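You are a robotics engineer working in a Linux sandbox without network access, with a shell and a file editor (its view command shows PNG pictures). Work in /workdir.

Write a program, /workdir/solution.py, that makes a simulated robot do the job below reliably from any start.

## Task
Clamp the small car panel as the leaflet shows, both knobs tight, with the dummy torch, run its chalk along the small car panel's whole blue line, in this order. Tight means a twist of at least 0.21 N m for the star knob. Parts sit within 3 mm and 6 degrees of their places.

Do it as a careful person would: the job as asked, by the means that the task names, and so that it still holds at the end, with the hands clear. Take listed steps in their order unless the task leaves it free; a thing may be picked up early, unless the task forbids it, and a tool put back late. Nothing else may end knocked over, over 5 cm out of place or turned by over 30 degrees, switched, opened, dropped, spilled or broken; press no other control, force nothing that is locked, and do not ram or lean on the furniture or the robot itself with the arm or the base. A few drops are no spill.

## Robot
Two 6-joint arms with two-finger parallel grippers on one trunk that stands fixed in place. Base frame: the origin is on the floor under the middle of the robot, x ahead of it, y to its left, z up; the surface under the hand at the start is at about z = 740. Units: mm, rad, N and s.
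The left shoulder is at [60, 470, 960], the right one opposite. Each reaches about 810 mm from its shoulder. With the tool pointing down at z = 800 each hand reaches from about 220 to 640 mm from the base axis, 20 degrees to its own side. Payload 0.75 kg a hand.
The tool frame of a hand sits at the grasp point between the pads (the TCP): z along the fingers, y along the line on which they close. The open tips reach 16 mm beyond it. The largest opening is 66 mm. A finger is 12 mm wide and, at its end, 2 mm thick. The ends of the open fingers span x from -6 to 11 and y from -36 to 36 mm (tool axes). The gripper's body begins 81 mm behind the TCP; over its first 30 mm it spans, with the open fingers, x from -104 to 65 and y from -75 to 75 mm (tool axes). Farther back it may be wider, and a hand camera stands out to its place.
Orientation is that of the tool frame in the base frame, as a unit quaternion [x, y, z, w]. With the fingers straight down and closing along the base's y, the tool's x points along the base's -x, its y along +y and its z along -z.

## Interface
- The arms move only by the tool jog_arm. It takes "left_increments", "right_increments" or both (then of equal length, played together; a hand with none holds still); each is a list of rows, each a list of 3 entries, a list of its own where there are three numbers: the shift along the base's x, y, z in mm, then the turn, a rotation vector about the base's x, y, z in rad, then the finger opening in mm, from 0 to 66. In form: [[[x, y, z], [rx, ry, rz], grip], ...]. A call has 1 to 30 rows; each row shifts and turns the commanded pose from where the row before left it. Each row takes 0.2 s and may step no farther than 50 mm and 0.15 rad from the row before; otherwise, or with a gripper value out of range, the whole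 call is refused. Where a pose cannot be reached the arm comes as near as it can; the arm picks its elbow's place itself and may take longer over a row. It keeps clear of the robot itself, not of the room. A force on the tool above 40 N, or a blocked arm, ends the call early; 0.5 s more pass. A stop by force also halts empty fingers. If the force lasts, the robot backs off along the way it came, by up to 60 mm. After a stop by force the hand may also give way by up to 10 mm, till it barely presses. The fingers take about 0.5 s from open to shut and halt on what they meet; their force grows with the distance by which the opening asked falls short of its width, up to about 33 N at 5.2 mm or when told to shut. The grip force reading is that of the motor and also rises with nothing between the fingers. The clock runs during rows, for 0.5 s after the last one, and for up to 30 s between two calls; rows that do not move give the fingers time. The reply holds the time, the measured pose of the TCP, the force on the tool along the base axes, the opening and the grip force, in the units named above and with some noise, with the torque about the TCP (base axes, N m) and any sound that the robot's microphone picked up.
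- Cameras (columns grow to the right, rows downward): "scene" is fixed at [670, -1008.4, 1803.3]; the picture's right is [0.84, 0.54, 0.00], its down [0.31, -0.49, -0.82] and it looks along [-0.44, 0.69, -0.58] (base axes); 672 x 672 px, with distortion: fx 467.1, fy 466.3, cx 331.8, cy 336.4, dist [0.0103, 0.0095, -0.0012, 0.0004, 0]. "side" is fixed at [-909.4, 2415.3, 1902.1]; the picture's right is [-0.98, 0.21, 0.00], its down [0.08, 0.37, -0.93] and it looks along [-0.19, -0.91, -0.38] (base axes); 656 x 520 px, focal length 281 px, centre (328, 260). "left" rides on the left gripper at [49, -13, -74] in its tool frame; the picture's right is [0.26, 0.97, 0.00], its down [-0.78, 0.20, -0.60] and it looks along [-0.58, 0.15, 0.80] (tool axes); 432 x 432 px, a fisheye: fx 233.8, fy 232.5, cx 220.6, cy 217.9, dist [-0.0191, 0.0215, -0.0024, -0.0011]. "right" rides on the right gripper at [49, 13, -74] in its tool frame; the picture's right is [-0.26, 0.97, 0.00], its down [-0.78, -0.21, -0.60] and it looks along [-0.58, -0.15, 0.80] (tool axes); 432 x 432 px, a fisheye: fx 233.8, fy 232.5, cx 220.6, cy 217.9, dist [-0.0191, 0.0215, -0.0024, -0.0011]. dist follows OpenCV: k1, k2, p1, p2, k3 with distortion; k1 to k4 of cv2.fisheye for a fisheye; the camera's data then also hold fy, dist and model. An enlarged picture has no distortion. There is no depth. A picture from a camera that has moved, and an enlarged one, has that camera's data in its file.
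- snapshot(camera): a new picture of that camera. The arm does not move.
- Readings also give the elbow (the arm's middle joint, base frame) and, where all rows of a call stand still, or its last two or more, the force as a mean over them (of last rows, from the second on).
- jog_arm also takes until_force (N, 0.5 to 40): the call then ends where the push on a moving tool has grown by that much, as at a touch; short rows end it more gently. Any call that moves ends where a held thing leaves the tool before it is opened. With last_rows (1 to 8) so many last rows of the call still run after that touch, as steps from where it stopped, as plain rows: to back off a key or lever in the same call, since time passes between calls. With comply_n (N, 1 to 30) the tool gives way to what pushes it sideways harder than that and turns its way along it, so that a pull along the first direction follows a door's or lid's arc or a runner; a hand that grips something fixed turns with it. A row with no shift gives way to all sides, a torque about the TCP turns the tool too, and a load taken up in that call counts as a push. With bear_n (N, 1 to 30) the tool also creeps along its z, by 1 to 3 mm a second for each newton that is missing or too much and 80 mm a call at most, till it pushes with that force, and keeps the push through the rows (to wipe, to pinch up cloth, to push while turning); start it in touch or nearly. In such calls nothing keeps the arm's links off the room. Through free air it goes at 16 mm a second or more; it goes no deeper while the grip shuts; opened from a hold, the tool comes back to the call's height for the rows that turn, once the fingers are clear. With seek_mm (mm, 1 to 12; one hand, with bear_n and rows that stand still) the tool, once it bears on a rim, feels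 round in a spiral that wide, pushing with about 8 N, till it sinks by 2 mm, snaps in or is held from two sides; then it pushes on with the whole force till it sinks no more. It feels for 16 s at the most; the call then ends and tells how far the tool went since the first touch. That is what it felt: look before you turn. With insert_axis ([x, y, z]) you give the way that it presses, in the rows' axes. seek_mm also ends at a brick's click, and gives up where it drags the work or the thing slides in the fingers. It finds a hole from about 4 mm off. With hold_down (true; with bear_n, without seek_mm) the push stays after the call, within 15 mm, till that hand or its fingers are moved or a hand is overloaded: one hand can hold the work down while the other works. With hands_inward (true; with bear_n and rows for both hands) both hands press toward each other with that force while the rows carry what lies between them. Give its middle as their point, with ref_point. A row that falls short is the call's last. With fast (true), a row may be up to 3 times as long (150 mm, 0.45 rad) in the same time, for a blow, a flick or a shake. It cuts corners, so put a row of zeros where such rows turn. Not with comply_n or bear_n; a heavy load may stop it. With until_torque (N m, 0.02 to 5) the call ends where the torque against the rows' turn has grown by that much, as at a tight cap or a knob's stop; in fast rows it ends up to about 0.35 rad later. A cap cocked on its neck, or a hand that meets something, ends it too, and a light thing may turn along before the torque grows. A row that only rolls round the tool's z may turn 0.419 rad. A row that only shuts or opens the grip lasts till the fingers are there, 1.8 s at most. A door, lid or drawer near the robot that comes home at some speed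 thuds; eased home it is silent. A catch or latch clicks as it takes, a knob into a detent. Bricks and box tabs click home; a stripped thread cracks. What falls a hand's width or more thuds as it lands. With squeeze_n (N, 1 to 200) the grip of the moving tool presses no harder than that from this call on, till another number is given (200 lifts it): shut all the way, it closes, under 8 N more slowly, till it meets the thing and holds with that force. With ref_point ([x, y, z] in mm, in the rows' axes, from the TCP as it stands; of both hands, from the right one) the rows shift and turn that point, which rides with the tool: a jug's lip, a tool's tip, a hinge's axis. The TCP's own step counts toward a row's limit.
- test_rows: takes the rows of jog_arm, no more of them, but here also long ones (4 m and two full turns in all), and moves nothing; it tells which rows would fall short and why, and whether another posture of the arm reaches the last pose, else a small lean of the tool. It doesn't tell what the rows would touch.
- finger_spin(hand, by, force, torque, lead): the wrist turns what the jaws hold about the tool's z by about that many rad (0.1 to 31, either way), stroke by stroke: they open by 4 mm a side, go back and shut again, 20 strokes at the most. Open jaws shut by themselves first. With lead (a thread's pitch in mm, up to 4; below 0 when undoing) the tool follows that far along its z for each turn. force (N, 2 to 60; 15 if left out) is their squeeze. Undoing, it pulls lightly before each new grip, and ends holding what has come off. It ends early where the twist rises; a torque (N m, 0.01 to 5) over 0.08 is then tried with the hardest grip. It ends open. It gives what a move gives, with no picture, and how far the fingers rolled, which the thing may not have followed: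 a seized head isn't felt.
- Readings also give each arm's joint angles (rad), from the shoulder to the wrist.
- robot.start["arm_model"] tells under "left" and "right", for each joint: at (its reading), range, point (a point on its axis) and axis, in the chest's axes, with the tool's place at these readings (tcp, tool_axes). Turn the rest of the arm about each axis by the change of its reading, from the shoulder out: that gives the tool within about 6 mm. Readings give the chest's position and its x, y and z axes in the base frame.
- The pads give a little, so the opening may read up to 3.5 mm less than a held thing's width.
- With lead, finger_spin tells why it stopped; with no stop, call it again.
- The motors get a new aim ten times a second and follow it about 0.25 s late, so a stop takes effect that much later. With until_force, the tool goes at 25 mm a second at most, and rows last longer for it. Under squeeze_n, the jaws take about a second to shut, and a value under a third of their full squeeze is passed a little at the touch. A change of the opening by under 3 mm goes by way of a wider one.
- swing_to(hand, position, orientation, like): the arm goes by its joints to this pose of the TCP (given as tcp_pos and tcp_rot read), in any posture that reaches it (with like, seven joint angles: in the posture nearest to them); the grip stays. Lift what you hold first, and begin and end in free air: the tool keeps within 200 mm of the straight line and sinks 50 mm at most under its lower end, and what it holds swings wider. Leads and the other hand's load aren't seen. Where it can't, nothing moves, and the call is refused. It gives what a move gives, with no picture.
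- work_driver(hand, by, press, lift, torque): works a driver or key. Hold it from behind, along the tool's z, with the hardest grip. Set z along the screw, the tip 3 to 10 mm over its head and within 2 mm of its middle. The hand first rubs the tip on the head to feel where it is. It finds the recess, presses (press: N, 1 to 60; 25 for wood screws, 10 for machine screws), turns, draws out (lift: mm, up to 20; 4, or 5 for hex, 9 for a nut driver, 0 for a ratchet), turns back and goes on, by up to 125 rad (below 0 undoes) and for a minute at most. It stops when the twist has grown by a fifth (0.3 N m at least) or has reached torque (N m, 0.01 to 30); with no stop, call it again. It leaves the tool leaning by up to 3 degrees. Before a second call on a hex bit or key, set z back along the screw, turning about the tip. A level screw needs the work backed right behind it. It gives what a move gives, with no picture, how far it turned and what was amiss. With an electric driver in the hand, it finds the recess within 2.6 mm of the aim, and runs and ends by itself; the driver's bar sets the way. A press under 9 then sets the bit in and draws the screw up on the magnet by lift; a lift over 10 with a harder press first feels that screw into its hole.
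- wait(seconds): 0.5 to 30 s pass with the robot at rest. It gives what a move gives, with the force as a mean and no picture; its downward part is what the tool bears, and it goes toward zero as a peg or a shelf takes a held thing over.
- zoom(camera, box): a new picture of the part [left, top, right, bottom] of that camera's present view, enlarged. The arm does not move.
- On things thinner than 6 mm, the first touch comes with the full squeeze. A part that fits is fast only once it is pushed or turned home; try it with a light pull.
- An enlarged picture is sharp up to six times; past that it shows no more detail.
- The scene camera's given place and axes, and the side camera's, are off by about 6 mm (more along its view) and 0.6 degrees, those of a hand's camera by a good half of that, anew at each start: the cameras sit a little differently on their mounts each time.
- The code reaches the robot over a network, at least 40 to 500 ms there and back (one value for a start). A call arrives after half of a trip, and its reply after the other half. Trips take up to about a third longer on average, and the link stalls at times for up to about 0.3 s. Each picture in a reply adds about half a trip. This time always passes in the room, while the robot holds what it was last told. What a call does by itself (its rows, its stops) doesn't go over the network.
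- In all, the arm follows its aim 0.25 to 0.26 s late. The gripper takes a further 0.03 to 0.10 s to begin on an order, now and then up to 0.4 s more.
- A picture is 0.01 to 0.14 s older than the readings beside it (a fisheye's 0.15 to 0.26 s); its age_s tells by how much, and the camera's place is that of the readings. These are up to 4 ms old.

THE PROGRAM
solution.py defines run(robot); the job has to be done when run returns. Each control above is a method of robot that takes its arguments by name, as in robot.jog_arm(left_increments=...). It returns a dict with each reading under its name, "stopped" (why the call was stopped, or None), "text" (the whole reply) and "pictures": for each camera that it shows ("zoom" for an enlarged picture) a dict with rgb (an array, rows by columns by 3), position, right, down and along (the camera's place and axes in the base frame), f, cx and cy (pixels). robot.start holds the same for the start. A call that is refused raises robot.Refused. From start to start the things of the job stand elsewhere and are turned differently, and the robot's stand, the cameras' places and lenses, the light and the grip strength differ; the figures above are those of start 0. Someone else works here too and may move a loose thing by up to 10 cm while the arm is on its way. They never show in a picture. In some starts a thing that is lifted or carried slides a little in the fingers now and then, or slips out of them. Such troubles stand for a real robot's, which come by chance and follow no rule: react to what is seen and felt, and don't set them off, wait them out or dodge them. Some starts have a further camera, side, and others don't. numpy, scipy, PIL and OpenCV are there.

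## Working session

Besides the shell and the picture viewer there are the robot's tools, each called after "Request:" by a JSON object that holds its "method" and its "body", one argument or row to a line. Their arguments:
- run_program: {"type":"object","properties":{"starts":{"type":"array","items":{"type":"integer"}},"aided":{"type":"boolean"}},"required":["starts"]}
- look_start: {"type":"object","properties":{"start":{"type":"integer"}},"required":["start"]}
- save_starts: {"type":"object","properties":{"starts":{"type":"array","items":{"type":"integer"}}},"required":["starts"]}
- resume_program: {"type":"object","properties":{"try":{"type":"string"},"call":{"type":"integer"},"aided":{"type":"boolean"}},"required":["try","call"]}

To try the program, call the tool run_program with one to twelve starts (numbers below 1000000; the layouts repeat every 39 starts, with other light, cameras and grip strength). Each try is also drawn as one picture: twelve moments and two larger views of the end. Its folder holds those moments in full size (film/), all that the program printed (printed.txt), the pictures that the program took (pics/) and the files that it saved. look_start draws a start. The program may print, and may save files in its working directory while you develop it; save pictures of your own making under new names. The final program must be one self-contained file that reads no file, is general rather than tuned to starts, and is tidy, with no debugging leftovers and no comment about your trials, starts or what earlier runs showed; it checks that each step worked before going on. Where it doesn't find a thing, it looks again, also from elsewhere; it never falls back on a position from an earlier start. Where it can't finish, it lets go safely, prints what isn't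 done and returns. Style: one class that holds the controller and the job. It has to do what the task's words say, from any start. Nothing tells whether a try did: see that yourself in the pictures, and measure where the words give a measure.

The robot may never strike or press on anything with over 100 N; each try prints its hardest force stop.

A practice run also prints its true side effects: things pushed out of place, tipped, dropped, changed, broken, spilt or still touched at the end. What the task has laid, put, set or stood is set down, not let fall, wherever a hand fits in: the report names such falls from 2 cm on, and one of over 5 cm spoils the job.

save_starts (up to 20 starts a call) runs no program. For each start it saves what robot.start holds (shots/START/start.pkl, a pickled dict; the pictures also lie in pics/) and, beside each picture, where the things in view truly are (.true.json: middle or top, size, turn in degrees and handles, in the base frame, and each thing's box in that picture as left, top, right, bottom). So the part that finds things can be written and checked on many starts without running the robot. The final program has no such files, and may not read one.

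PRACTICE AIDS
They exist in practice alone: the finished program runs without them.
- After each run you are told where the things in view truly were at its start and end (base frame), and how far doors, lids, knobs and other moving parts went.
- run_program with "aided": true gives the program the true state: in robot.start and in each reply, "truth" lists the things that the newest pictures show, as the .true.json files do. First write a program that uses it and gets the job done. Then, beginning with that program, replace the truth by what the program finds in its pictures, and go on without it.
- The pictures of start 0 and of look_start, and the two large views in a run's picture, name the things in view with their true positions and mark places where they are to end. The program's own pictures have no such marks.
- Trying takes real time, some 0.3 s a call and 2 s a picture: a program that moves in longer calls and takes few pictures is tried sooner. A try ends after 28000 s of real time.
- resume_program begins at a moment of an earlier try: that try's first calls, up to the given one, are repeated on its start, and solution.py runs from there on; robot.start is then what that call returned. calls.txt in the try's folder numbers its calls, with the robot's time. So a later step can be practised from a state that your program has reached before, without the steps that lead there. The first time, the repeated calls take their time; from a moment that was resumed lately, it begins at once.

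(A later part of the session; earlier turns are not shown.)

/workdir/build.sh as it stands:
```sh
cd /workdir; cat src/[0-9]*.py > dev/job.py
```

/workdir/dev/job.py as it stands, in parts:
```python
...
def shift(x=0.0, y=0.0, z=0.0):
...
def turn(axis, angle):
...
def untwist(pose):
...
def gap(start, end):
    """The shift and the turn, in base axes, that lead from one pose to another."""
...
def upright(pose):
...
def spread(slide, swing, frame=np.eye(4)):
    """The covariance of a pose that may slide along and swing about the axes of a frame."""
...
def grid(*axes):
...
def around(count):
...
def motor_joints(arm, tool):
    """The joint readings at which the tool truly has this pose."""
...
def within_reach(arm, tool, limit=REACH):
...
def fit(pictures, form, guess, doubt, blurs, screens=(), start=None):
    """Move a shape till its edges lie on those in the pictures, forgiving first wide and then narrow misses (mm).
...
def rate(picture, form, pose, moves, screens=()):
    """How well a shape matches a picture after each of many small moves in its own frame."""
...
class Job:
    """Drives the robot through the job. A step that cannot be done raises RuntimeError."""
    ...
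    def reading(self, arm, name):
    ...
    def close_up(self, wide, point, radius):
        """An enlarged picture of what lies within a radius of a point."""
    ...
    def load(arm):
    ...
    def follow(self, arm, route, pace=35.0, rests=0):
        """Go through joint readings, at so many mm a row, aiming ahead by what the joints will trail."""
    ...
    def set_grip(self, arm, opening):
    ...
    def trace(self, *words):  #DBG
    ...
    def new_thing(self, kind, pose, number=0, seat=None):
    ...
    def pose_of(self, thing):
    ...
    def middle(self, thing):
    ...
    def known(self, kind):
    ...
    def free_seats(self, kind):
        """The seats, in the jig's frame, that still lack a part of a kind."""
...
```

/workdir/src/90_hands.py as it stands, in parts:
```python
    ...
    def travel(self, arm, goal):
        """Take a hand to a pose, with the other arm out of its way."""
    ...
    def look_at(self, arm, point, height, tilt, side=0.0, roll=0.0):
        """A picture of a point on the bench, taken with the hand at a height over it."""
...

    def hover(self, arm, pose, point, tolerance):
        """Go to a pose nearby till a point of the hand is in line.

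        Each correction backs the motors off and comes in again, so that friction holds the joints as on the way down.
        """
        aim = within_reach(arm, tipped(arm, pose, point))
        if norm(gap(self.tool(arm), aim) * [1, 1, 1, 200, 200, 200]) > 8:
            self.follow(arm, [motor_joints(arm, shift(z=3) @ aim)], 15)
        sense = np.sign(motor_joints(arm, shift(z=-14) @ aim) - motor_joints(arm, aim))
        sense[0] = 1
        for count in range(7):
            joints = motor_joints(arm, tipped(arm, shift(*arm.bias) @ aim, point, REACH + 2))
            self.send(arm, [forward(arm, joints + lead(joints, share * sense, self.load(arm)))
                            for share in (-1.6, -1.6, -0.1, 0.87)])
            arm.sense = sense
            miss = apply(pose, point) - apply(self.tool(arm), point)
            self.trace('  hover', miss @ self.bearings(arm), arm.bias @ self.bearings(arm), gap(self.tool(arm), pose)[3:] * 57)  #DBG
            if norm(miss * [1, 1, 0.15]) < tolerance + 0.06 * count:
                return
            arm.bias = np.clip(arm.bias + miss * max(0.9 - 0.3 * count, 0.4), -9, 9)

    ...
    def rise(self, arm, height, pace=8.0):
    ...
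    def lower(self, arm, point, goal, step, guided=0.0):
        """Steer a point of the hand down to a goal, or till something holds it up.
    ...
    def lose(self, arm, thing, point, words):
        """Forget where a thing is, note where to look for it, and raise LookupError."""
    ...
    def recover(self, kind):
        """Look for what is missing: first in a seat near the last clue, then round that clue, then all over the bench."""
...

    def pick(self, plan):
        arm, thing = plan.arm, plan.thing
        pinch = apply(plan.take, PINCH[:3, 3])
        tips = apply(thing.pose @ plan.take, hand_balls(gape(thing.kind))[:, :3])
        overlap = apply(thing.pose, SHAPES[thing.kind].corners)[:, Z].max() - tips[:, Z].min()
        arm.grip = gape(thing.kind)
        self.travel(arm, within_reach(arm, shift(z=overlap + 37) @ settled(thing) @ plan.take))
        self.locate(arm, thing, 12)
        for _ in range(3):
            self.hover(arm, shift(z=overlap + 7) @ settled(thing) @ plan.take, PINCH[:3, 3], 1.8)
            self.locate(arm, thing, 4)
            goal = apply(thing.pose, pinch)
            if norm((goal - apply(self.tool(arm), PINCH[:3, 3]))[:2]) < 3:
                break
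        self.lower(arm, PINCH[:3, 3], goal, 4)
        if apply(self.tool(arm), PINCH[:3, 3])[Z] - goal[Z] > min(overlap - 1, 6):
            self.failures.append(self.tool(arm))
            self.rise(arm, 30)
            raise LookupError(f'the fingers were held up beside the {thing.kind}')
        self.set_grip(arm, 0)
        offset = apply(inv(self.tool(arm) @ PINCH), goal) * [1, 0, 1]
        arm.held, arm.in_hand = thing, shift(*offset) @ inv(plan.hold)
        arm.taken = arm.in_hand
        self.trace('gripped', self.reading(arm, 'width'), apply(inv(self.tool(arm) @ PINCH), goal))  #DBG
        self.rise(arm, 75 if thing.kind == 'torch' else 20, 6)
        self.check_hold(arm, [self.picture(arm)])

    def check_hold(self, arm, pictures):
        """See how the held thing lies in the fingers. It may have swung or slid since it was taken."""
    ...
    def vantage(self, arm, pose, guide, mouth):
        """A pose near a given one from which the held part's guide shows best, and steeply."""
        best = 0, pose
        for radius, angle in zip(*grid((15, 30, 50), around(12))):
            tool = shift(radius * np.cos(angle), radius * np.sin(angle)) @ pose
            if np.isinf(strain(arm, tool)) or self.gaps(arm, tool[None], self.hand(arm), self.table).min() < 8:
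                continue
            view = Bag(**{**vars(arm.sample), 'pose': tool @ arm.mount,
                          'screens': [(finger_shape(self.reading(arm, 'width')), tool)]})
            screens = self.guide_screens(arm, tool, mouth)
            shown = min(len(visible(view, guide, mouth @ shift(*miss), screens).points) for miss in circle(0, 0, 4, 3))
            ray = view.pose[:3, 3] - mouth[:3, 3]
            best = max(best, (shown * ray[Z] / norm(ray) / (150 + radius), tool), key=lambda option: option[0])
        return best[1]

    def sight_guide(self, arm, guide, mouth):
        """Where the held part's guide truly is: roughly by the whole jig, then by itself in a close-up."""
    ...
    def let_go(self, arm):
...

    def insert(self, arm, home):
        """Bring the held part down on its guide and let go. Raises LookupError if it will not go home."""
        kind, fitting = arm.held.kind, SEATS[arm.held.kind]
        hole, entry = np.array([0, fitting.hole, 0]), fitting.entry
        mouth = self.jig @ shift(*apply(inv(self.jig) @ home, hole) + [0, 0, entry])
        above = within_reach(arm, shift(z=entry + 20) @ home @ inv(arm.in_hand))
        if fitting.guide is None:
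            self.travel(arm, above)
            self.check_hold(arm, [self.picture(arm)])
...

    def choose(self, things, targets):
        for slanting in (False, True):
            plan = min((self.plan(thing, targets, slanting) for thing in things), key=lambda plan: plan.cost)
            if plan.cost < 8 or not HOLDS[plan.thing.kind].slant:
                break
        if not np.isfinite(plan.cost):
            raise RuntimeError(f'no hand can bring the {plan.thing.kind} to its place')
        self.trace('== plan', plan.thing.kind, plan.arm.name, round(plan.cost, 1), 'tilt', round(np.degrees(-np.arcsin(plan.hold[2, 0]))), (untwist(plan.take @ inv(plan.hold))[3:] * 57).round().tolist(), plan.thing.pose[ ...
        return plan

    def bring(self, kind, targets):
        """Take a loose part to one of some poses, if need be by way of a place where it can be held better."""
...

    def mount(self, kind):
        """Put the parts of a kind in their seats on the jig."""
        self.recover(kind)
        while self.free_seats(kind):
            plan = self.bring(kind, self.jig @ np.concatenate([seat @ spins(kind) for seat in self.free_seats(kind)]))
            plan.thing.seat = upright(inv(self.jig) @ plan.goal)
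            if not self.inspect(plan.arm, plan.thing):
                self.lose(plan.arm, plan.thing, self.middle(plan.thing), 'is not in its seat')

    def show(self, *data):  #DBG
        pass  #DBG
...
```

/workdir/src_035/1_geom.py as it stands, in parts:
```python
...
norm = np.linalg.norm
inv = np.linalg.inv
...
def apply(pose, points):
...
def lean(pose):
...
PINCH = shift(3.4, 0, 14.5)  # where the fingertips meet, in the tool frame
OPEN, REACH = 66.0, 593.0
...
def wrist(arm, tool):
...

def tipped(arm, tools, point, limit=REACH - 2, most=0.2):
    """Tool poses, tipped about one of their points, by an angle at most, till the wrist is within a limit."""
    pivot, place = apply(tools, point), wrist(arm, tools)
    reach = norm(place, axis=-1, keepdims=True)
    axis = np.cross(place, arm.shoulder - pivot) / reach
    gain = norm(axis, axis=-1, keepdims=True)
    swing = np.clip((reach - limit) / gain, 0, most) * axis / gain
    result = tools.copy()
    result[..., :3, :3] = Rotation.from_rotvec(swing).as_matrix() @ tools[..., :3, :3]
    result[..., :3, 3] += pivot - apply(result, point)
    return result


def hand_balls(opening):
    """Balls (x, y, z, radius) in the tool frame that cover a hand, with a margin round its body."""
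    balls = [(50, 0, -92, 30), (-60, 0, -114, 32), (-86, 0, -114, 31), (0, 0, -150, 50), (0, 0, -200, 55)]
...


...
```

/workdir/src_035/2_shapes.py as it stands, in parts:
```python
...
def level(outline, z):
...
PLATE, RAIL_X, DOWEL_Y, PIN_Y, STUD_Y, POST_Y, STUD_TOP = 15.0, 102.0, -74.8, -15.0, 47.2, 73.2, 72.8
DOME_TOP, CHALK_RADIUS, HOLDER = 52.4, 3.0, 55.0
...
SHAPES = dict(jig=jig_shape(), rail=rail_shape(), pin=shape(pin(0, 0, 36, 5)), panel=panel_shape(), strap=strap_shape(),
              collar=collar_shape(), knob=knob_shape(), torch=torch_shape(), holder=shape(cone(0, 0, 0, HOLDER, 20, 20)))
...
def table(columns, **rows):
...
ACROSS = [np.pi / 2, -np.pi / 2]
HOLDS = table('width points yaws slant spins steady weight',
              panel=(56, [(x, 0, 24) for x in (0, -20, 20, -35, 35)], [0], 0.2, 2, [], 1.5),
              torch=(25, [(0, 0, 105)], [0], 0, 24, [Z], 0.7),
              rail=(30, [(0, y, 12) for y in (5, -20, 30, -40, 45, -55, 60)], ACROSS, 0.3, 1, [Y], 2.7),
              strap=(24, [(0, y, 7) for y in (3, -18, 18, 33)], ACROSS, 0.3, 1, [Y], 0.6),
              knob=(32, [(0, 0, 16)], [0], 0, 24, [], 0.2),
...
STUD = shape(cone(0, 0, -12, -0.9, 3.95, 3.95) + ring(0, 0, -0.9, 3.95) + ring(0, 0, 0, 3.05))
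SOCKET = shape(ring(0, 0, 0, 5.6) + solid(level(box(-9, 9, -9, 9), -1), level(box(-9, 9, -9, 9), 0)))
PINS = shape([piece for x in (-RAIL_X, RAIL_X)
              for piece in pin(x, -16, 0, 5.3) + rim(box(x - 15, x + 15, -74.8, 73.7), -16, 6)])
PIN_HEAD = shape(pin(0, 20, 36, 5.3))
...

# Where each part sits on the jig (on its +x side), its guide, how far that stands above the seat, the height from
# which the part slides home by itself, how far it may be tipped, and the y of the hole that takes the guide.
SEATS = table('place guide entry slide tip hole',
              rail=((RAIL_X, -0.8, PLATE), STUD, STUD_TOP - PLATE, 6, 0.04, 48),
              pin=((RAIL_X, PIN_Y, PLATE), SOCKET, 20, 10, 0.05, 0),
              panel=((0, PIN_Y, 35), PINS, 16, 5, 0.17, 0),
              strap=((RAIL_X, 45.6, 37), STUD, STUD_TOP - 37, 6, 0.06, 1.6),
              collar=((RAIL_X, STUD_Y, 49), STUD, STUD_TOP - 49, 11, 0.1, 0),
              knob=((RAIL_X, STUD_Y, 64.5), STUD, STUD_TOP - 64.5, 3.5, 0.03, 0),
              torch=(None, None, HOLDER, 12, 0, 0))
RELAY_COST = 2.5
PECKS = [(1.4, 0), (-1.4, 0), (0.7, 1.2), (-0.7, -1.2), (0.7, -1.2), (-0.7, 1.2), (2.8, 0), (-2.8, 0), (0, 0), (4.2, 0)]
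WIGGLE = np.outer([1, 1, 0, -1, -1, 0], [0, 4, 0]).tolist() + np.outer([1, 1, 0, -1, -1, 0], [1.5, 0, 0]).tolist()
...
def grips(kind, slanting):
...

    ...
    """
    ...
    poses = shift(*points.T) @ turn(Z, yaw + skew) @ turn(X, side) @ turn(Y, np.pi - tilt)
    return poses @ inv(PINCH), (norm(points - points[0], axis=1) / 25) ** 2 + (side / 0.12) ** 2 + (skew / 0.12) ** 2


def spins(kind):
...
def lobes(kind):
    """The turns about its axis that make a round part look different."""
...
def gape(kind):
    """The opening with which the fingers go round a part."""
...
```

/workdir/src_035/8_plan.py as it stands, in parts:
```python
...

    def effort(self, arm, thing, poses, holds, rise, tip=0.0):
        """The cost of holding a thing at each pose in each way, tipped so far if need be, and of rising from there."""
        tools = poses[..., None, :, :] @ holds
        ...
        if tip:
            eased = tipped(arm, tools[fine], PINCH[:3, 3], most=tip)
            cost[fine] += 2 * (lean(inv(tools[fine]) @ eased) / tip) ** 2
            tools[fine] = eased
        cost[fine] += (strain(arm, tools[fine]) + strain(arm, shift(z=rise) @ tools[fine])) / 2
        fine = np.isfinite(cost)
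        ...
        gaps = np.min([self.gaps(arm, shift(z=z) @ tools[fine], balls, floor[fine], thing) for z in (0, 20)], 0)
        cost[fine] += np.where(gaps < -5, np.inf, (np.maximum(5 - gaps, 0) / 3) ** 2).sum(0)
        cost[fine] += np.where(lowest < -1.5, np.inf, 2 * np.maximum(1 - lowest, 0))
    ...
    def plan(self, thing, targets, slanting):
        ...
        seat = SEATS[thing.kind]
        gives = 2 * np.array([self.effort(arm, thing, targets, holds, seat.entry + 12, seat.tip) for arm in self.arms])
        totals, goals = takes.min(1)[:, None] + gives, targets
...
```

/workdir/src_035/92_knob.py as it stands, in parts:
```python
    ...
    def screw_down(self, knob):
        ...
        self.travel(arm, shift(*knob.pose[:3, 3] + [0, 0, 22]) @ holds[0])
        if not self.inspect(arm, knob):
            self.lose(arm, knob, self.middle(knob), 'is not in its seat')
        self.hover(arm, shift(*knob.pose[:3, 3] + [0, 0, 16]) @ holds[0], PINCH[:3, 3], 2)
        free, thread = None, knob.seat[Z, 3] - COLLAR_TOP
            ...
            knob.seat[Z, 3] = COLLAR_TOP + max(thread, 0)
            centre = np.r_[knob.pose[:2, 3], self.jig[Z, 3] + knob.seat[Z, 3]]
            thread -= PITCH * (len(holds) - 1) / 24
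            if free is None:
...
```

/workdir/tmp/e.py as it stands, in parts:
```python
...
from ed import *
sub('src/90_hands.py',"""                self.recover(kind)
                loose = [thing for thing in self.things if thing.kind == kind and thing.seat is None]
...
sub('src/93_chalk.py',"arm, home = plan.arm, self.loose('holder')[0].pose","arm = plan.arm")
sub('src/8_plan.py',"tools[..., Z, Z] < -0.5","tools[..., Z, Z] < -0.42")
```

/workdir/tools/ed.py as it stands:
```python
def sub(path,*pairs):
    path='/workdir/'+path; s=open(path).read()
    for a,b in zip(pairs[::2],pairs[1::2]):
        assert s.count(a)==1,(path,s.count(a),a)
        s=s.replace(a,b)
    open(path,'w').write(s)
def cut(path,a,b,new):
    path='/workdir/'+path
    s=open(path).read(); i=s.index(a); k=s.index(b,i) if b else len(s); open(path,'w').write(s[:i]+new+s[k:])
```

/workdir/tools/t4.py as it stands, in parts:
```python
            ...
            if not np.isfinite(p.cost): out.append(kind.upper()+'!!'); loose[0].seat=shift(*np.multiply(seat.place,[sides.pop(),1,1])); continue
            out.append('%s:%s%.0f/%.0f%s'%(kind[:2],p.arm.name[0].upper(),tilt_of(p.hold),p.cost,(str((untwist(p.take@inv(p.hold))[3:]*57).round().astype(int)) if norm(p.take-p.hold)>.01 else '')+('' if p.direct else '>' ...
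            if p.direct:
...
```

```bash
cd /workdir/tools && python3 - <<'E'
from ed import *
cut('src/1_geom.py','def tipped(','def hand_balls','''def tipped(arm, tools, point, play, limit=REACH - 2):
    """Tool poses, tipped about one of their points till the wrist is within a limit.

    The columns of the play are the greatest turns allowed, as rotation vectors in base axes.
    """
    pivot, place = apply(tools, point), wrist(arm, tools)
    reach = norm(place, axis=-1, keepdims=True)
    gains = np.cross(place, arm.shoulder - pivot) / reach @ play
    gain = norm(gains, axis=-1, keepdims=True)
    swing = np.clip((reach - limit) / gain, 0, 1) * gains / gain @ play.T
    result = tools.copy()
    result[..., :3, :3] = Rotation.from_rotvec(swing).as_matrix() @ tools[..., :3, :3]
    result[..., :3, 3] += pivot - apply(result, point)
    return result


''')
cut('src/2_shapes.py','# Where each part sits','RELAY_COST','''# Where each part sits on the jig (on its +x side), its guide, how far that stands above the seat, the height from
# which the part slides home by itself, how far it may be tipped about each axis, and the y of its guide hole.
SEATS = table('place guide entry slide tip hole',
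              rail=((RAIL_X, -0.8, PLATE), STUD, STUD_TOP - PLATE, 6, (0.04, 0.025, 0.015), 48),
              pin=((RAIL_X, PIN_Y, PLATE), SOCKET, 20, 10, (0.05, 0.05, 0.1), 0),
              panel=((0, PIN_Y, 35), PINS, 16, 5, (0.3, 0.03, 0.003), 0),
              strap=((RAIL_X, 45.6, 37), STUD, STUD_TOP - 37, 6, (0.06, 0.06, 0.03), 1.6),
              collar=((RAIL_X, STUD_Y, 49), STUD, STUD_TOP - 49, 11, (0.1, 0.1, 0.1), 0),
              knob=((RAIL_X, STUD_Y, 64.5), STUD, STUD_TOP - 64.5, 3.5, (0.03, 0.03, 0.1), 0),
              torch=(None, None, HOLDER, 12, (0.03, 0.03, 0.1), 0))
''')
sub('src/2_shapes.py',"[(x, 0, 24) for x in (0, -20, 20, -35, 35)]","[(x, 0, 28) for x in (0, -10, 10, -20, 20)]",
 "HOLDS = table('width points yaws slant spins steady weight',","HOLDS = table('width points yaws slant spins steady weight',",
 "    return poses @ inv(PINCH), (norm(points - points[0], axis=1) / 25) ** 2 + (side / 0.12) ** 2 + (skew / 0.12) ** 2",
 """    off_centre = norm(points - points[0], axis=1) / (8 if kind == 'panel' else 25)
    return poses @ inv(PINCH), off_centre ** 2 + (side / 0.12) ** 2 + (skew / 0.12) ** 2""")
sub('src/8_plan.py',"rise, tip=0.0):","rise, play=None):",
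'''tipped so far if need be, and of rising from there."""''','''tipped within a play, and of rising from there."""''',
"""        if tip:
            eased = tipped(arm, tools[fine], PINCH[:3, 3], most=tip)
            cost[fine] += 2 * (lean(inv(tools[fine]) @ eased) / tip) ** 2
""","""        if play is not None and fine.any():
            eased = tipped(arm, tools[fine], PINCH[:3, 3], play, REACH - 4)
            swings = Rotation.from_matrix((eased @ inv(tools[fine]))[:, :3, :3]).as_rotvec()
            cost[fine] += 4 * norm(swings @ inv(play).T, axis=1) ** 2
""",
"np.where(gaps < -5, np.inf, (np.maximum(5 - gaps, 0) / 3) ** 2).sum(0)","np.where(gaps < -12, np.inf, (np.maximum(5 - gaps, 0) / 3) ** 2 + 30 * (gaps < -5)).sum(0)",
"""        gives = 2 * np.array([self.effort(arm, thing, targets, holds, seat.entry + 12, seat.tip) for arm in self.arms])""",
"""        play = self.jig[:3, :3] * seat.tip
        gives = 2 * np.array([self.effort(arm, thing, targets, holds, seat.entry + 12, play) for arm in self.arms])""")
E
cd .. && sh build.sh && cd tools && sed -i "s/tilt_of(p.hold),p.cost,(str/tilt_of(p.hold),p.cost,('@%.0f'%apply(p.hold,PINCH[:3,3])[:2].sum() if HOLDS[kind].slant and norm(apply(p.hold,PINCH[:3,3])-HOLDS[kind].points[0])>1 else '')+(str/" t4.py && (python3 t4.py 0 1 2 3 4 5 6 7 8 9 > /tmp/o1 & python3 t4.py 10 11 12 13 14 15 16 17 18 19 > /tmp/o2; wait; cat /tmp/o1 /tmp/o2 | sed "s/'tilt', //g; s/'//g")
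```

```text
0 16s ra:L14/0 ra:L-18/3> ra:R18/0 pi:L5/3 pi:L18/5> pi:R0/2 pa:L41/1 st:R27/0 st:L27/0 co:R27/0 co:R18/3> co:L32/0 kn:R23/0 (right, (3.4), 120, 34) kn:R27/3> kn:L27/0 (left, (5.1), 120, 40)
1 25s ra:L9/0 ra:L9/3> ra:L45/1 pi:L27/4> pi:L0/2 pi:L50/9> pi:R18/5 pa:L18/0 st:L36/3 st:R45/3 co:L18/0 co:R45/2 kn:R41/0 (left, (6.4), 60, 40) kn:R36/3> kn:L18/0 (left, (1.7), 240, 0)
2 17s ra:L14/0 ra:L9/3> ra:R36/0 pi:L0/3 pi:L18/6> pi:R14/4 pa:L41/0 st:R41/1 st:R18/3> st:L27/0 co:R41/1 co:R18/3> co:L27/0 kn:L23/0 (left, (3.7), 120, 40) kn:R32/0 (right, (6.3), 60, 40)
3 25s ra:L14/0 ra:L5/4> ra:R32/0 pi:L0/2 pi:L18/6> pi:R9/4 pa:L36/0 st:R32/1 st:R9/3@18> st:L27/0 co:R36/0 co:R18/3> co:L27/0 kn:L23/0 (left, (3.4), 120, 34) kn:R32/0 (right, (6.2), 60, 34)
4 12s ra:L14/0 ra:L9/3> ra:R32/0 pi:L0/2 pi:R14/4 pa:L27/0 st:R36/1 st:R23/3> st:L18/0 co:L23/0 co:R41/1 kn:R32/0 (right, (6.2), 60, 34) kn:R50/4> kn:L18/0 (left, (3.1), 120, 29)
5 14s ra:L36/1 ra:L45/9[0 0 9]> ra:R41/1 pi:R0/2 pin? pa:L54/4 st:R23/0 st:R9/5> st:L45/2 co:R23/0 co:R23/4> co:L50/1 kn:R23/0 (right, (3.3), 120, 34) kn:R23/3> kn:L36/0 (left, (6.5), 60, 40)
6 17s ra:L18/0 ra:L36/1 pi:L0/2 pi:R14/4 pa:L18/0 st:R36/1 st:R18/3@18> st:L18/0 co:L18/0 collar? kn:R27/0 (right, (5.3), 120, 40) kn:R18/3> kn:L18/0 (left, (1.5), 240, 11)
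7 18s ra:L14/0 ra:L9/3> ra:R27/0 pi:L0/2 pin? pa:L27/0 st:R9/3> st:L18/0 st:R9/3> st:R36/1 co:L18/0 co:R36/1 kn:R54/7 (right, (6.1), 60, 34) knob?
8 28s ra:L-27/2 ra:L14/7> ra:R54/5@45 pi:L23/6 pi:L23/15> pi:R54/13 pa:L45/13[0 0 6] st:R18/3> st:L32/0 st:R18/5> st:R54/2 co:L18/0 co:R50/1 kn:R41/0 (right, (6.7), 60, 40) knob?
9 18s ra:L14/0 ra:L-23/4> ra:R41/1 pi:L0/2 pi:L18/6> pi:R14/4 pa:L36/0 st:R41/1 st:R45/5@-18> st:L27/0 co:R45/1 co:R18/3> co:L27/0 kn:L23/0 (left, (3.7), 120, 40) kn:R32/0 (right, (6.2), 60, 34)
10 26s ra:L9/0 ra:L9/3> ra:R32/0 pi:L0/2 pi:L18/5> pi:R0/2 pa:L18/0 st:R14/1 st:R5/3> st:L5/0 co:R23/0 co:L23/0 kn:R36/0 (right, (3.2), 120, 29) kn:R50/12 (left, (1.6), 240, 6)
11 25s ra:L0/1 ra:L5/4> ra:L50/1 pi:L0/2 pi:R27/7 pa:L32/0 st:L9/0 st:R9/3> st:R32/0 co:R32/0 co:R18/3> co:L18/0 kn:L18/0 (left, (1.5), 240, 17) kn:R23/0 (right, (3.6), 120, 34)
12 16s ra:L14/0 ra:L-23/5> ra:R41/1 pi:L0/2 pi:L18/6> pi:R14/4 pa:L32/0 st:L23/0 st:R14/3> st:R36/1 co:R41/1 co:R18/3> co:L23/0 kn:R32/0 (right, (6.3), 60, 40) kn:L50/1 (left, (3.2), 120, 34)
13 13s ra:L14/0 ra:L9/3> ra:R41/0 pi:L5/3 pi:R32/7 pa:L41/1 st:R18/3> st:L27/0 STRAP!! co:L27/0 co:R50/1 kn:R41/0 (right, (6.7), 60, 46) kn:R18/3> kn:L27/0 (left, (3.6), 120, 40)
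14 13s ra:L14/0 ra:L9/3> ra:R32/0 pi:L0/2 pi:R18/5 pa:L36/0 st:R41/1 st:R9/3> st:L27/0 co:R45/1 co:R45/3> co:L27/0 kn:L23/0 (left, (3.5), 120, 34) kn:R45/1 (right, (6.4), 60, 40)
15 14s ra:L36/0 ra:L18/3> ra:R18/0 pi:R0/2 pi:L18/5 pa:L54/5@-10 st:R14/0 st:R23/4> st:L41/2 co:R18/0 co:L45/1 kn:R18/0 (right, (3.1), 120, 29) kn:R27/3> kn:L41/0 (left, (6.6), 60, 40)
16 8s ra:L14/0 ra:L9/3> ra:R23/0 pi:L5/3 pi:R5/3 pa:L41/0 st:R27/0 st:R14/3> st:L27/0 co:L27/0 co:R27/0 kn:R27/0 (right, (4.6), 120, 40) kn:L41/1 (left, (4.0), 120, 40)
17 31s ra:L14/0 ra:L9/12> ra:L50/9@60 pi:L0/2 pi:L41/10 pa:L23/0 st:L14/0 st:R18/8> st:L50/6@18 co:R54/1 co:R32/4> co:L45/1 kn:L36/0 (left, (6.1), 60, 34) kn:R45/1 (left, (1.5), 240, 17)
18 17s ra:L27/1 ra:L9/5> ra:L50/2@30 pi:R0/2 pi:R50/15 pa:L41/13 st:R27/1 st:R5/4> st:L45/1 co:R27/0 co:R18/3> co:L50/1 kn:R18/0 (left, (3.1), 120, 29) kn:R27/3> kn:L41/0 (left, (6.7), 60, 46)
19 24s ra:L14/0 ra:L-23/4> ra:R32/0 pi:L0/2 pi:L18/6> pi:R9/3 pa:L27/0 st:R18/3> st:L18/0 st:R27/6@-18> st:R32/0 co:L27/0 co:R32/0 kn:L18/0 (left, (3.1), 120, 29) kn:R27/0 (right, (5.4), 120, 40)
```

```bash
cd /workdir && for r in 029_start15 031_start13 031_start17 031_start4 035_start0 035_start2 035_start5; do awk -v r=$r '/flaws/{jig=$(NF-2)" "$(NF-1)} /== plan/{ if(w){print "   next:",$1,$5,substr($0,index($0,"] [")+2,26); w=0}; p=$1" "$5" "substr($0,index($0,"] [")+2); drop=0} /DROP/{drop=1} /STOP/{s=$7} /left the fingers/{if(!drop){print r,"jig",jig,"|",p,"row",s; w=1}} /Not done|FAILED/{if(w)print "   ",substr($0,1,60); w=0}' runs/$r/log.txt; done | cut -c1-170
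```

```text
029_start15 jig  | 240 panel [511.4 -51.6 775.2] True row 19
   next: 259 panel [511.4 -51.6 775.2] True
029_start15 jig  | 408 collar [ 565.1 -158.4  789.2] True row 9
   next: 428 collar [ 565.1 -158.4  789.2] Tru
031_start13 jig  | 132 rail [406.5 101.8 739.6] 0 [549.1 -52.4 755.9] True row 9
   next: 155 rail [422.1 104.  739.7] 0 [378
031_start17 jig  | 777 strap [352.8 -49.7 740.6] 0 [610.2 126.3 777.8] True row 
   next: 797 strap [355.1 -55.8 738.2] 0 [610
031_start17 jig  | 932 collar [338.9 -61.7 741.5] 0 [610.3 127.9 789.8] True row 10
   next: 954 collar [387.8 -45.2 737.8] 0 [364
031_start4 jig  | 617 knob [673.7 -90.4 739.9] 0 [336. -36. 740.] False row 30
   next: 639 knob [305.4 -34.1 740.2] 0 [563
035_start0 jig 0.3 741. | 277 collar [ 529.6 -381.2  738.7] 0 [ 545.5 -103.9  790. ] True row 10
   next: 298 collar [ 441.3 -389.3  738.8] 0 [
035_start2 jig [533.2 34.1 | 641 strap [ 642.2 -279.7  739.7] 0 [574.1 -69.9 775.6] True row 9
    669 1072 FAILED strap not found near clue
035_start5 jig -61.4 740. | 467 panel [577.  298.5 744.8] 0 [525.4 -62.  775. ] True row 18
   next: 495 panel [605.1 176.8 763. ] 0 [525
035_start5 jig -61.4 740. | 704 collar [ 501.3 -411.3  743.9] 0 [364. -22. 740.] False row 18
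   next: 739 collar [ 504.5 -401.9  742.6] 0 [
```

```bash
cd /workdir/tools && python3 - <<'E'
from ed import *
sub('src/90_hands.py',
"def hover(self, arm, pose, point, tolerance):","def hover(self, arm, pose, point, tolerance, play=0.2 * np.eye(3)):",
"""        aim = within_reach(arm, tipped(arm, pose, point))
        if norm(gap(self.tool(arm), aim) * [1, 1, 1, 200, 200, 200]) > 8:
            self.follow(arm, [motor_joints(arm, shift(z=3) @ aim)], 15)
""","""        aim = within_reach(arm, tipped(arm, pose, point, play))
        way = gap(self.tool(arm), aim)
        if norm(way * [1, 1, 1, 200, 200, 200]) > 8:
            self.follow(arm, [motor_joints(arm, within_reach(arm, shift(z=z) @ aim)) for z in (max(-way[Z] - 8, 3), 3)], 15)
""",
"aim, point, REACH + 2))","aim, point, play, REACH + 2))",
# pick
"""    def pick(self, plan):
        arm, thing = plan.arm, plan.thing
""","""    def grasp(self, plan):
        arm, thing = plan.arm, plan.thing
""",
"""        if apply(self.tool(arm), PINCH[:3, 3])[Z] - goal[Z] > min(overlap - 1, 6):
            self.failures.append(self.tool(arm))
            self.rise(arm, 30)
            raise LookupError(f'the fingers were held up beside the {thing.kind}')
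        self.set_grip(arm, 0)
""","""        if apply(self.tool(arm), PINCH[:3, 3])[Z] - goal[Z] < min(overlap - 1, 6):
            self.set_grip(arm, 0)
        if self.reading(arm, 'width') > HOLDS[thing.kind].width + 2:
            self.failures.append(self.tool(arm))
            self.set_grip(arm, gape(thing.kind))
            self.rise(arm, overlap + 20)
            raise LookupError(f'the fingers were held up beside the {thing.kind}')
""",
"""        self.rise(arm, 75 if thing.kind == 'torch' else 20, 6)
        self.check_hold(arm, [self.picture(arm)])
""","""
    def pick(self, plan):
        self.grasp(plan)
        self.rise(plan.arm, 75 if plan.thing.kind == 'torch' else 20, 6)
        self.check_hold(plan.arm, [self.picture(plan.arm)])
""",
# vantage
"""        best = 0, pose
        for radius, angle in zip(*grid((15, 30, 50), around(12))):
            tool = shift(radius * np.cos(angle), radius * np.sin(angle)) @ pose
""","""        best = 0, within_reach(arm, shift(z=25) @ pose)
        for radius, angle, height in zip(*grid((15, 30, 50), around(12), (0, 25))):
            tool = shift(radius * np.cos(angle), radius * np.sin(angle), height) @ pose
""",
"/ (150 + radius), tool)","/ (150 + radius + 2 * height), tool)")
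cut('src/90_hands.py','    def insert(self','    def choose(','''    def approach(self, arm, home):
        """Carry the held part to its guide. Gives its home, corrected by what is seen there."""
        fitting = SEATS[arm.held.kind]
        mouth = self.jig @ shift(*apply(inv(self.jig) @ home, [0, fitting.hole, fitting.entry]))
        above = shift(z=fitting.entry + 20) @ home @ inv(arm.in_hand)
        above = within_reach(arm, tipped(arm, above, arm.in_hand[:3, 3], self.jig[:3, :3] * fitting.tip))
        if fitting.guide is None:
            self.travel(arm, above)
            self.check_hold(arm, [self.picture(arm)])
            return home
        self.travel(arm, self.vantage(arm, above, fitting.guide, mouth))
        return self.sight_guide(arm, fitting.guide, mouth) @ inv(mouth) @ home

    def measure(self, arm, home):
        """How high the held part's hole, its origin and its lowest corner stand over their home."""
        self.check_hold(arm, [self.picture(arm)])
        kind, miss = arm.held.kind, inv(home) @ self.tool(arm) @ arm.in_hand
        self.trace('inserted', kind, apply(miss, [0, SEATS[kind].hole, 0]) - [0, SEATS[kind].hole, 0], untwist(miss)[3:] * 57, 'entry', round(SEATS[kind].entry, 1))  #DBG
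        return apply(miss, [0, SEATS[kind].hole, 0])[Z], miss[Z, 3], apply(miss, SHAPES[kind].corners)[:, Z].min()

    def line_up(self, arm, aim, height, tolerance):
        """Hold a part at a height over an aim, tilted against the way it would swing and jam. Gives its hole."""
        fitting, grip = SEATS[arm.held.kind], apply(inv(arm.in_hand), PINCH[:3, 3])[Y]
        moment = 2.7 * (fitting.hole - grip) + self.load(arm) * grip
        pose = shift(z=height) @ aim @ shift(y=fitting.hole) @ turn(X, -np.clip(moment / 2500, -0.035, 0.035))
        hole = arm.in_hand @ shift(y=fitting.hole)
        self.hover(arm, pose @ inv(hole), hole[:3, 3], tolerance, 2 * self.jig[:3, :3] * fitting.tip)
        return hole[:3, 3]

    def enter(self, arm, home):
        """Peck round its guide till the held part goes on. Raises LookupError if it will not."""
        fitting = SEATS[arm.held.kind]
        ray = (self.tool(arm) @ arm.mount - home @ shift(y=fitting.hole))[:2, 3]
        for aim in shift(*apply(turn(Z, np.arctan2(ray[Y], ray[X])), level(PECKS, 0)).T) @ home:
            hole = self.line_up(arm, aim, fitting.entry + 6, 1.6)
            self.lower(arm, hole, apply(aim, [0, fitting.hole, fitting.entry - 6]), 1.5, 5)
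            if self.measure(arm, home)[0] < fitting.entry - 3.2:
                return
            if lean(inv(arm.taken) @ arm.in_hand) > 0.35:
                break
        self.failures.append(home @ inv(arm.in_hand))
        self.rise(arm, 20, 4)
        raise LookupError(f'the {arm.held.kind} would not go on')

    def slide(self, arm, home):
        """Slide the held part down its guide as far as it will go, easing it when it jams, and let go."""
        fitting = SEATS[arm.held.kind]
        hole = apply(arm.in_hand, [0, fitting.hole, 0])
        inward = np.sign(apply(inv(arm.in_hand), PINCH[:3, 3])[Y] / 2 - fitting.hole)
        for x, y in EASINGS:
            self.lower(arm, hole, apply(home, [0, fitting.hole, -4]), 4, fitting.entry + 4)
            height, origin, lowest = self.measure(arm, home)
            if max(height, origin) < fitting.slide or lowest < 2 or (x, y) == EASINGS[-1]:
                return self.let_go(arm)
            hole = self.line_up(arm, home @ shift(x, y * inward), height + 3, np.inf)

    def insert(self, arm, home):
        home = self.approach(arm, home)
        self.enter(arm, home)
        self.slide(arm, home)

    def inspect(self, arm, thing):
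        """Whether a part is seen in its seat, or hanging on its stud, from here or from elsewhere.

        If so, its pose is corrected.
        """
        form, seat = PIN_HEAD if thing.kind == 'pin' else SHAPES[thing.kind], self.pose_of(thing)
        fitting = SEATS[thing.kind]
        heights = np.arange(0, fitting.entry - 6, 2.0) if fitting.hole else np.zeros(1)
        hangs = shift(0, fitting.hole, heights) @ turn(X, np.minimum(heights / 137, fitting.hole / 600)) @ shift(y=-fitting.hole)
        slides = shift(*grid(*[np.linspace(-5, 5, 11 if fitting.hole else 21)] * 2))
        moves = (slides[:, None] @ hangs @ lobes(thing.kind)).reshape(-1, 4, 4)
        for roll in (None, 1.2, -1.2):
            picture = self.picture(arm) if roll is None else self.look_at(arm, seat[:3, 3], 130, 0.2, roll=roll)
            screens = self.screens(picture, self.middle(thing), thing)
            if form.radius < 30:
                picture = self.close_up(picture, apply(seat, form.middle), 30)
            guess = seat @ moves[rate(picture, form, seat, moves, screens).argmax()]
            sight = fit([picture], form, guess, spread([1.5, 1.5, 0.5], 0.02), (1.5, 1, 0.5, 0.3), screens)
            self.show('part', [picture], form, sight, screens)  #DBG
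            self.trace('inspect', thing.kind, round(sight.score, 2), gap(seat, sight.pose) * [1, 1, 1, 57, 57, 57])  #DBG
            if sight.score > 0.48 and lean(inv(guess) @ sight.pose) < 0.06 and norm(gap(seat, sight.pose)[:2]) < 6.5:
                thing.pose = sight.pose
                return True
        return False

''')
cut('src/90_hands.py','    def mount(self','    def show(','''    def press_home(self, thing):
        """Take a part that hangs above its seat and slide it down. Raises LookupError if it stays up."""
        for _ in range(3):
            if thing.pose[Z, 3] - self.pose_of(thing)[Z, 3] < 7:
                return
            plan = self.choose([thing], self.pose_of(thing)[None])
            self.grasp(plan)
            home = upright(thing.pose)
            home[Z, 3] = self.pose_of(thing)[Z, 3]
            self.line_up(plan.arm, home, self.measure(plan.arm, home)[0] + 3, np.inf)
            self.slide(plan.arm, home)
            self.confirm(plan.arm, thing)
        raise LookupError(f'the {thing.kind} hangs above its seat')

    def confirm(self, arm, thing):
        if not self.inspect(arm, thing):
            self.lose(arm, thing, self.middle(thing), 'is not in its seat')

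    def mount(self, kind):
        """Put the parts of a kind in their seats on the jig."""
        self.recover(kind)
        for thing in self.known(kind):
            if thing.seat is not None:
                self.press_home(thing)
        while self.free_seats(kind):
            plan = self.bring(kind, self.jig @ np.concatenate([seat @ spins(kind) for seat in self.free_seats(kind)]))
            plan.thing.seat = upright(inv(self.jig) @ plan.goal)
            self.confirm(plan.arm, plan.thing)
            self.press_home(plan.thing)

''')
sub('src/92_knob.py',"""        if not self.inspect(arm, knob):
            self.lose(arm, knob, self.middle(knob), 'is not in its seat')
""","""        self.confirm(arm, knob)
""")
sub('src/2_shapes.py',"PECKS = [(1.4, 0), (-1.4, 0), (0.7, 1.2), (-0.7, -1.2), (0.7, -1.2), (-0.7, 1.2), (2.8, 0), (-2.8, 0), (0, 0), (4.2, 0)]",
"""PECKS = [(0, 0), (1.4, 0), (-1.4, 0), (0.7, 1.2), (-0.7, -1.2), (0.7, -1.2), (-0.7, 1.2), (2.8, 0), (-2.8, 0), (4.2, 0)]
EASINGS = [(0, 1.5), (1.2, 2.5), (-1.2, 2.5), (0, -1), (0, 0)]""")
E
cd .. && sh build.sh; grep -h "gripped" -B40 runs/035_start{5,13,18,0}/log.txt | awk '/== plan/{k=$5} /locate/{k=$4} /gripped/{print k,$4}' | sort | awk '{a[$1]=a[$1]" "$2} END{for(k in a)print k,a[k]}' | cut -c1-260;  grep -h "inserted" runs/035_start{5,13,2,3}/log.txt | grep -v "rail\|strap" | cut -c1-90 | awk '{print $4,$0}' | sed 's/^\([a-z]*\) .*inserted [a-z]* /\1 /' | sort -s -k1,1 | head -60
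```

```text
rail  29.3 29.3 29.5 29.5 29.6 29.6 29.6 29.7 29.7 29.7 29.7 29.8 29.9 29.9
panel  51.7 51.8 51.8 51.9
strap  23.3 23.4 23.4 23.4 23.5 23.5 23.6 23.6 23.8 24.3
pin  8.4 8.4 8.4 8.5 8.7 8.7 8.8 8.8 8.8 9.2
knob  30.9 31.0 31.1 31.1 31.2 31.2 31.6 31.6 31.9 32.0 32.2
torch  23.7 24.0 24.4
collar  19.4 19.5 19.6 20.1 20.3 20.6 20.6 20.9 20.9 20.9 25.1
collar [ 0.1 -1.1 18. ] [-0.8 -0.2  0.4] entry 23.8 peck
collar [-0.3  0.1 -0.6] [-0.5  0.1  0.5] entry 23.8 slide
collar [-1.1  1.9 18.3] [ 0.4 -2.1  0.1] entry 23.8 peck
collar [-0.  -3.4  0.4] [ 0.1 -1.1 -0.1] entry 23.8 slide
collar [ 0.5 -1.1 22.2] [-1.   0.5 -0.4] entry 23.8 peck
collar [ 0.3 -0.8 22.4] [-0.4 -0.3 -0. ] entry 23.8 peck
collar [ 1.9  0.8 17.9] [ 0.3 -0.3 -0.4] entry 23.8 peck
collar [ 1.7  0.1 -1.1] [ 0.  -0.6 -0.4] entry 23.8 slide
collar [-0.8  0.2 23.6] [0.3 0.6 0.2] entry 23.8 peck
collar [ 0.3  0.1 23.5] [0.6 0.  0. ] entry 23.8 peck
collar [-0.7 -1.  19.7] [6.1 0.3 0. ] entry 23.8 peck
collar [0.4 1.2 0.4] [ 2.8 -1.7 -0.2] entry 23.8 slide
knob [-0.3 -0.1  2.5] [-0.3  1.   0.3] entry 8.3 peck
knob [ 0.9  0.5 -0.8] [ 0.3 -0.6  0.3] entry 8.3 slide
knob [-0.   0.6  2.7] [-0.4  0.3  0.8] entry 8.3 peck
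knob [ 0.8  0.6 -0.8] [ 0.5 -0.5  0.5] entry 8.3 slide
knob [0.3 0.2 2.8] [ 0.2 -0.4 -0.2] entry 8.3 peck
knob [ 0.1  0.8 -0.5] [ 0.8 -0.4 -0.4] entry 8.3 slide
knob [ 0.1 -0.2  2.7] [-0.6  0.6 -0.6] entry 8.3 peck
knob [ 0.8  0.  -0.7] [-0.2  0.5 -0.7] entry 8.3 slide
panel [ 0.1  0.2 10. ] [ 0.5 -0.1 -0.2] entry 16 peck
panel [-0.9 -0.6 -0.2] [ 0.1  0.  -0.2] entry 16 slide
panel [1.4 1.1 9.2] [ 0.  -0.9  0.2] entry 16 peck
panel [ 0.1 -0.2 -0.2] [-0.3  0.2  0. ] entry 16 slide
panel [ 0.2  1.5 10.5] [-0.  -0.5 -0.2] entry 16 peck
panel [-0.7  0.9 -1.2] [ 0.2  0.2 -0.1] entry 16 slide
panel [1.6 0.3 9.5] [-0.2 -1.1 -0.2] entry 16 peck
panel [-0.4 -1.2  0.6] [-0.4  0.2  0. ] entry 16 slide
pin [ 2.1  2.2 14.7] [ 3.  -3.2 -0. ] entry 20 peck
pin [2.3 2.3 0.4] [ 2.6 -2.9  0.1] entry 20 slide
pin [ 1.   0.3 13.6] [-0.5  0.2 -0.1] entry 20 peck
pin [ 0.5 -0.3  0.1] [-1.5  1.9  0.1] entry 20 slide
pin [ 1.7  0.8 14.2] [ 0.6 -2.7  0.1] entry 20 peck
pin [3.2 0.3 0.5] [ 0.1 -4.5  0.1] entry 20 slide
pin [ 1.9  1.2 12.8] [ 2.2 -3.8 -0.2] entry 20 peck
pin [1.6 1.8 1.5] [ 2.8 -3.2 -0.3] entry 20 slide
pin [ 2.2  0.2 14. ] [ 0.5 -3.9  0. ] entry 20 peck
pin [ 2.1 -0.   1.3] [ 0.3 -3.4  0. ] entry 20 slide
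pin [ 3.8 -0.  14.9] [-0.5 -4.4  0.1] entry 20 peck
pin [ 4.2  0.7 -0.4] [ 0.2 -4.4  0. ] entry 20 slide
pin [ 1.3  0.5 13.2] [ 0.3 -0.1  0. ] entry 20 peck
pin [ 0.3 -1.4 -0.7] [-1.3  0.8  0.1] entry 20 slide
pin [ 3.5 -0.1 14.3] [-0.5 -4.5  0.3] entry 20 peck
pin [3.3 0.  1.9] [ 0.3 -4.5  0.3] entry 20 slide
torch [-0.2 -0.8 49.6] [-0.6 -0.  -0.5] entry 55.0 peck
torch [-1.8  2.2  0.4] [-0.6  0.2 -0.4] entry 55.0 slide
torch [-1.7 -1.5 49.2] [-0.2  0.3  0.1] entry 55.0 peck
torch [ 0.4 -1.5  3.3] [-0.2  0.7 -0.4] entry 55.0 slide
torch [ 0.1  1.2 48.8] [0.1 0.1 0.2] entry 55.0 peck
torch [-1.5 -5.6  1.4] [0.  1.8 0. ] entry 55.0 slide
```

```bash
cd /workdir/tools && python3 - <<'E'
from ed import *
sub('src/92_knob.py',"""            centre = np.r_[knob.pose[:2, 3], self.jig[Z, 3] + knob.seat[Z, 3]]
""","""            knob.pose[Z, 3] = self.pose_of(knob)[Z, 3]
            centre = knob.pose[:3, 3]
""")
sub('src/2_shapes.py',"(0.3, 0.03, 0.003)","(0.26, 0.03, 0.003)")
E
cd .. && sh build.sh && cd tools && cat > x4.py <<'E'
# offline inspect on the saved 'part' pictures
from x1 import *
for f in sorted(glob.glob('/workdir/runs/035_start*/dbg/*_part.pkl')):
    d=pickle.load(open(f,'rb'))
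    if d['kind'] not in('rail','strap'): continue
    d=load(f); p=d['pictures'][0]; j=Job.__new__(Job); j.jig=d['jig']; j.things=d['things']; j.arms=[]; j.picture=lambda a:p; j.look_at=lambda *a,**k:1/0
    j.trace=lambda *w:print(f[18:-9],round(d['sight'].score,2),*w[1:],[(t['centre'][2],t['tilt']) for t in d['truth'] if d['kind'] in t['name'] and norm(t['centre'][:2]-d['sight'].pose[:2,3])<20])
    th=[t for t in j.things if t.seat is not None and t.kind==d['kind'] and norm(j.pose_of(t)[:3,3]-d['sight'].pose[:3,3])<30]
    j.clue=None
    th=th[0] if th else min((j.new_thing(d['kind'],j.jig@s,seat=s) for s in j.free_seats(d['kind'])),key=lambda t:norm(t.pose[:3,3]-d['sight'].pose[:3,3]))
    try: j.inspect(None,th)
    except ZeroDivisionError: pass
E
time python3 x4.py
```

```text
start0/dbg/0399 0.15 strap 0.16 [-3.9  5.  13.8 -0.   0.4 -1.3] []
start0/dbg/0401 0.29 strap 0.28 [-3.7  1.7  3.8 -1.6  0.7 -0.2] []
start0/dbg/0403 0.19 strap 0.18 [ 5.5  4.8  9.9 -0.8 -0.4 -0.6] []
start0/dbg/0432 0.12 strap 0.12 [ 2.6 -5.4 -0.   0.8 -0.1 -0. ] []
start0/dbg/0434 0.16 strap 0.17 [-5.5 -2.  -0.1  0.1 -0.6 -0.9] []
start0/dbg/0436 0.15 strap 0.15 [ 0.2 -3.7  0.2  0.8 -1.5  1.1] []
start0/dbg/0518 0.46 rail 0.91 [ 2.3  0.6 36.5 -0.9 -9.1 -0.7] []
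start0/dbg/0520 0.19 rail 0.68 [-1.   2.8 42.9 -0.7 -7.2 -2.1] []
start0/dbg/0522 0.42 rail 0.71 [ 1.4  1.2 34.7 -1.2 -6.5 -0.2] []
start13/dbg/0121 0.88 rail 0.88 [-0.3  0.7 -1.3  0.1  0.3 -0.2] [(766.0, 0)]
start13/dbg/0197 0.89 rail 0.89 [ 1.  -0.2  0.2  0.  -0.1 -0.4] [(766.0, 0)]
start13/dbg/0435 0.79 strap 0.78 [-0.4  0.4 -0.5  1.4  0.1  0.6] [(783.0, 0)]
start13/dbg/0510 0.74 strap 0.74 [ 1.1  0.9  1.1  0.3 -1.  -0.5] [(783.0, 0)]
start18/dbg/0116 0.88 rail 0.88 [ 0.5 -0.2 -0.6  0.1 -0.6  0.3] [(766.0, 0)]
start18/dbg/0193 0.87 rail 0.87 [ 0.6 -1.4  0.3 -0.6 -0.2 -0.4] [(766.0, 0)]
start2/dbg/0111 0.92 rail 0.92 [-0.5  0.9 -2.  -0.9  0.3 -0.1] [(766.0, 0)]
start2/dbg/0206 0.88 rail 0.88 [-1.8 -0.2 -1.2  0.5  0.3  0.2] [(766.0, 0)]
start3/dbg/0113 0.9 rail 0.9 [ 0.2  0.5 -0.6 -0.2  0.1 -0.1] [(766.0, 0)]
start3/dbg/0196 0.88 rail 0.88 [ 0.2 -0.   0.2 -0.7  0.2 -0.1] [(766.0, 0)]
start3/dbg/0578 0.21 strap 0.19 [ 0.9  0.5 16.2 -0.3 -0.1  0.4] [(788.0, 82)]
start3/dbg/0580 0.25 strap 0.15 [-5.2  2.   6.1 -0.1  0.4  0.6] [(788.0, 82)]
start3/dbg/0582 0.28 strap 0.28 [ 0.4 -3.4 -0.   0.1 -0.4 -0.3] [(788.0, 82)]
start5/dbg/0119 0.9 rail 0.9 [-1.1  0.2 -0.6 -0.3  0.3 -0.1] [(766.0, 0)]
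start5/dbg/0349 0.91 rail 0.91 [-0.5 -0.  -0.6  0.3  0.1 -0.1] [(766.0, 0)]
start5/dbg/0585 0.82 strap 0.82 [-0.7 -0.  -0.5  0.3 -0.1  0.3] [(783.0, 0)]
start5/dbg/0660 0.77 strap 0.76 [-0.4 -0.3 -0.4  0.3 -0.7  0.1] [(783.0, 0)]
start7/dbg/0461 0.1 rail 0.2 [ 4.   4.3 42.2 -0.1 -5.2  0.6] []
start7/dbg/0463 0.16 rail 0.16 [-1.8 -2.7  0.3  1.1 -1.   0.2] []
start7/dbg/0465 0.14 rail 0.33 [-0.9  5.1 44.3 -1.2 -5.5  2.9] []
start8/dbg/0090 0.87 rail 0.7 [-4.1 -0.7 17.1  0.8  4.9 -0.9] [(773.0, 4)]
start8/dbg/0094 0.73 rail 0.73 [ 0.1 -2.4  3.3 -0.4 -2.6 -1.2] [(773.0, 4)]
real	0m2.642s
user	0m2.532s
sys	0m0.244s
```

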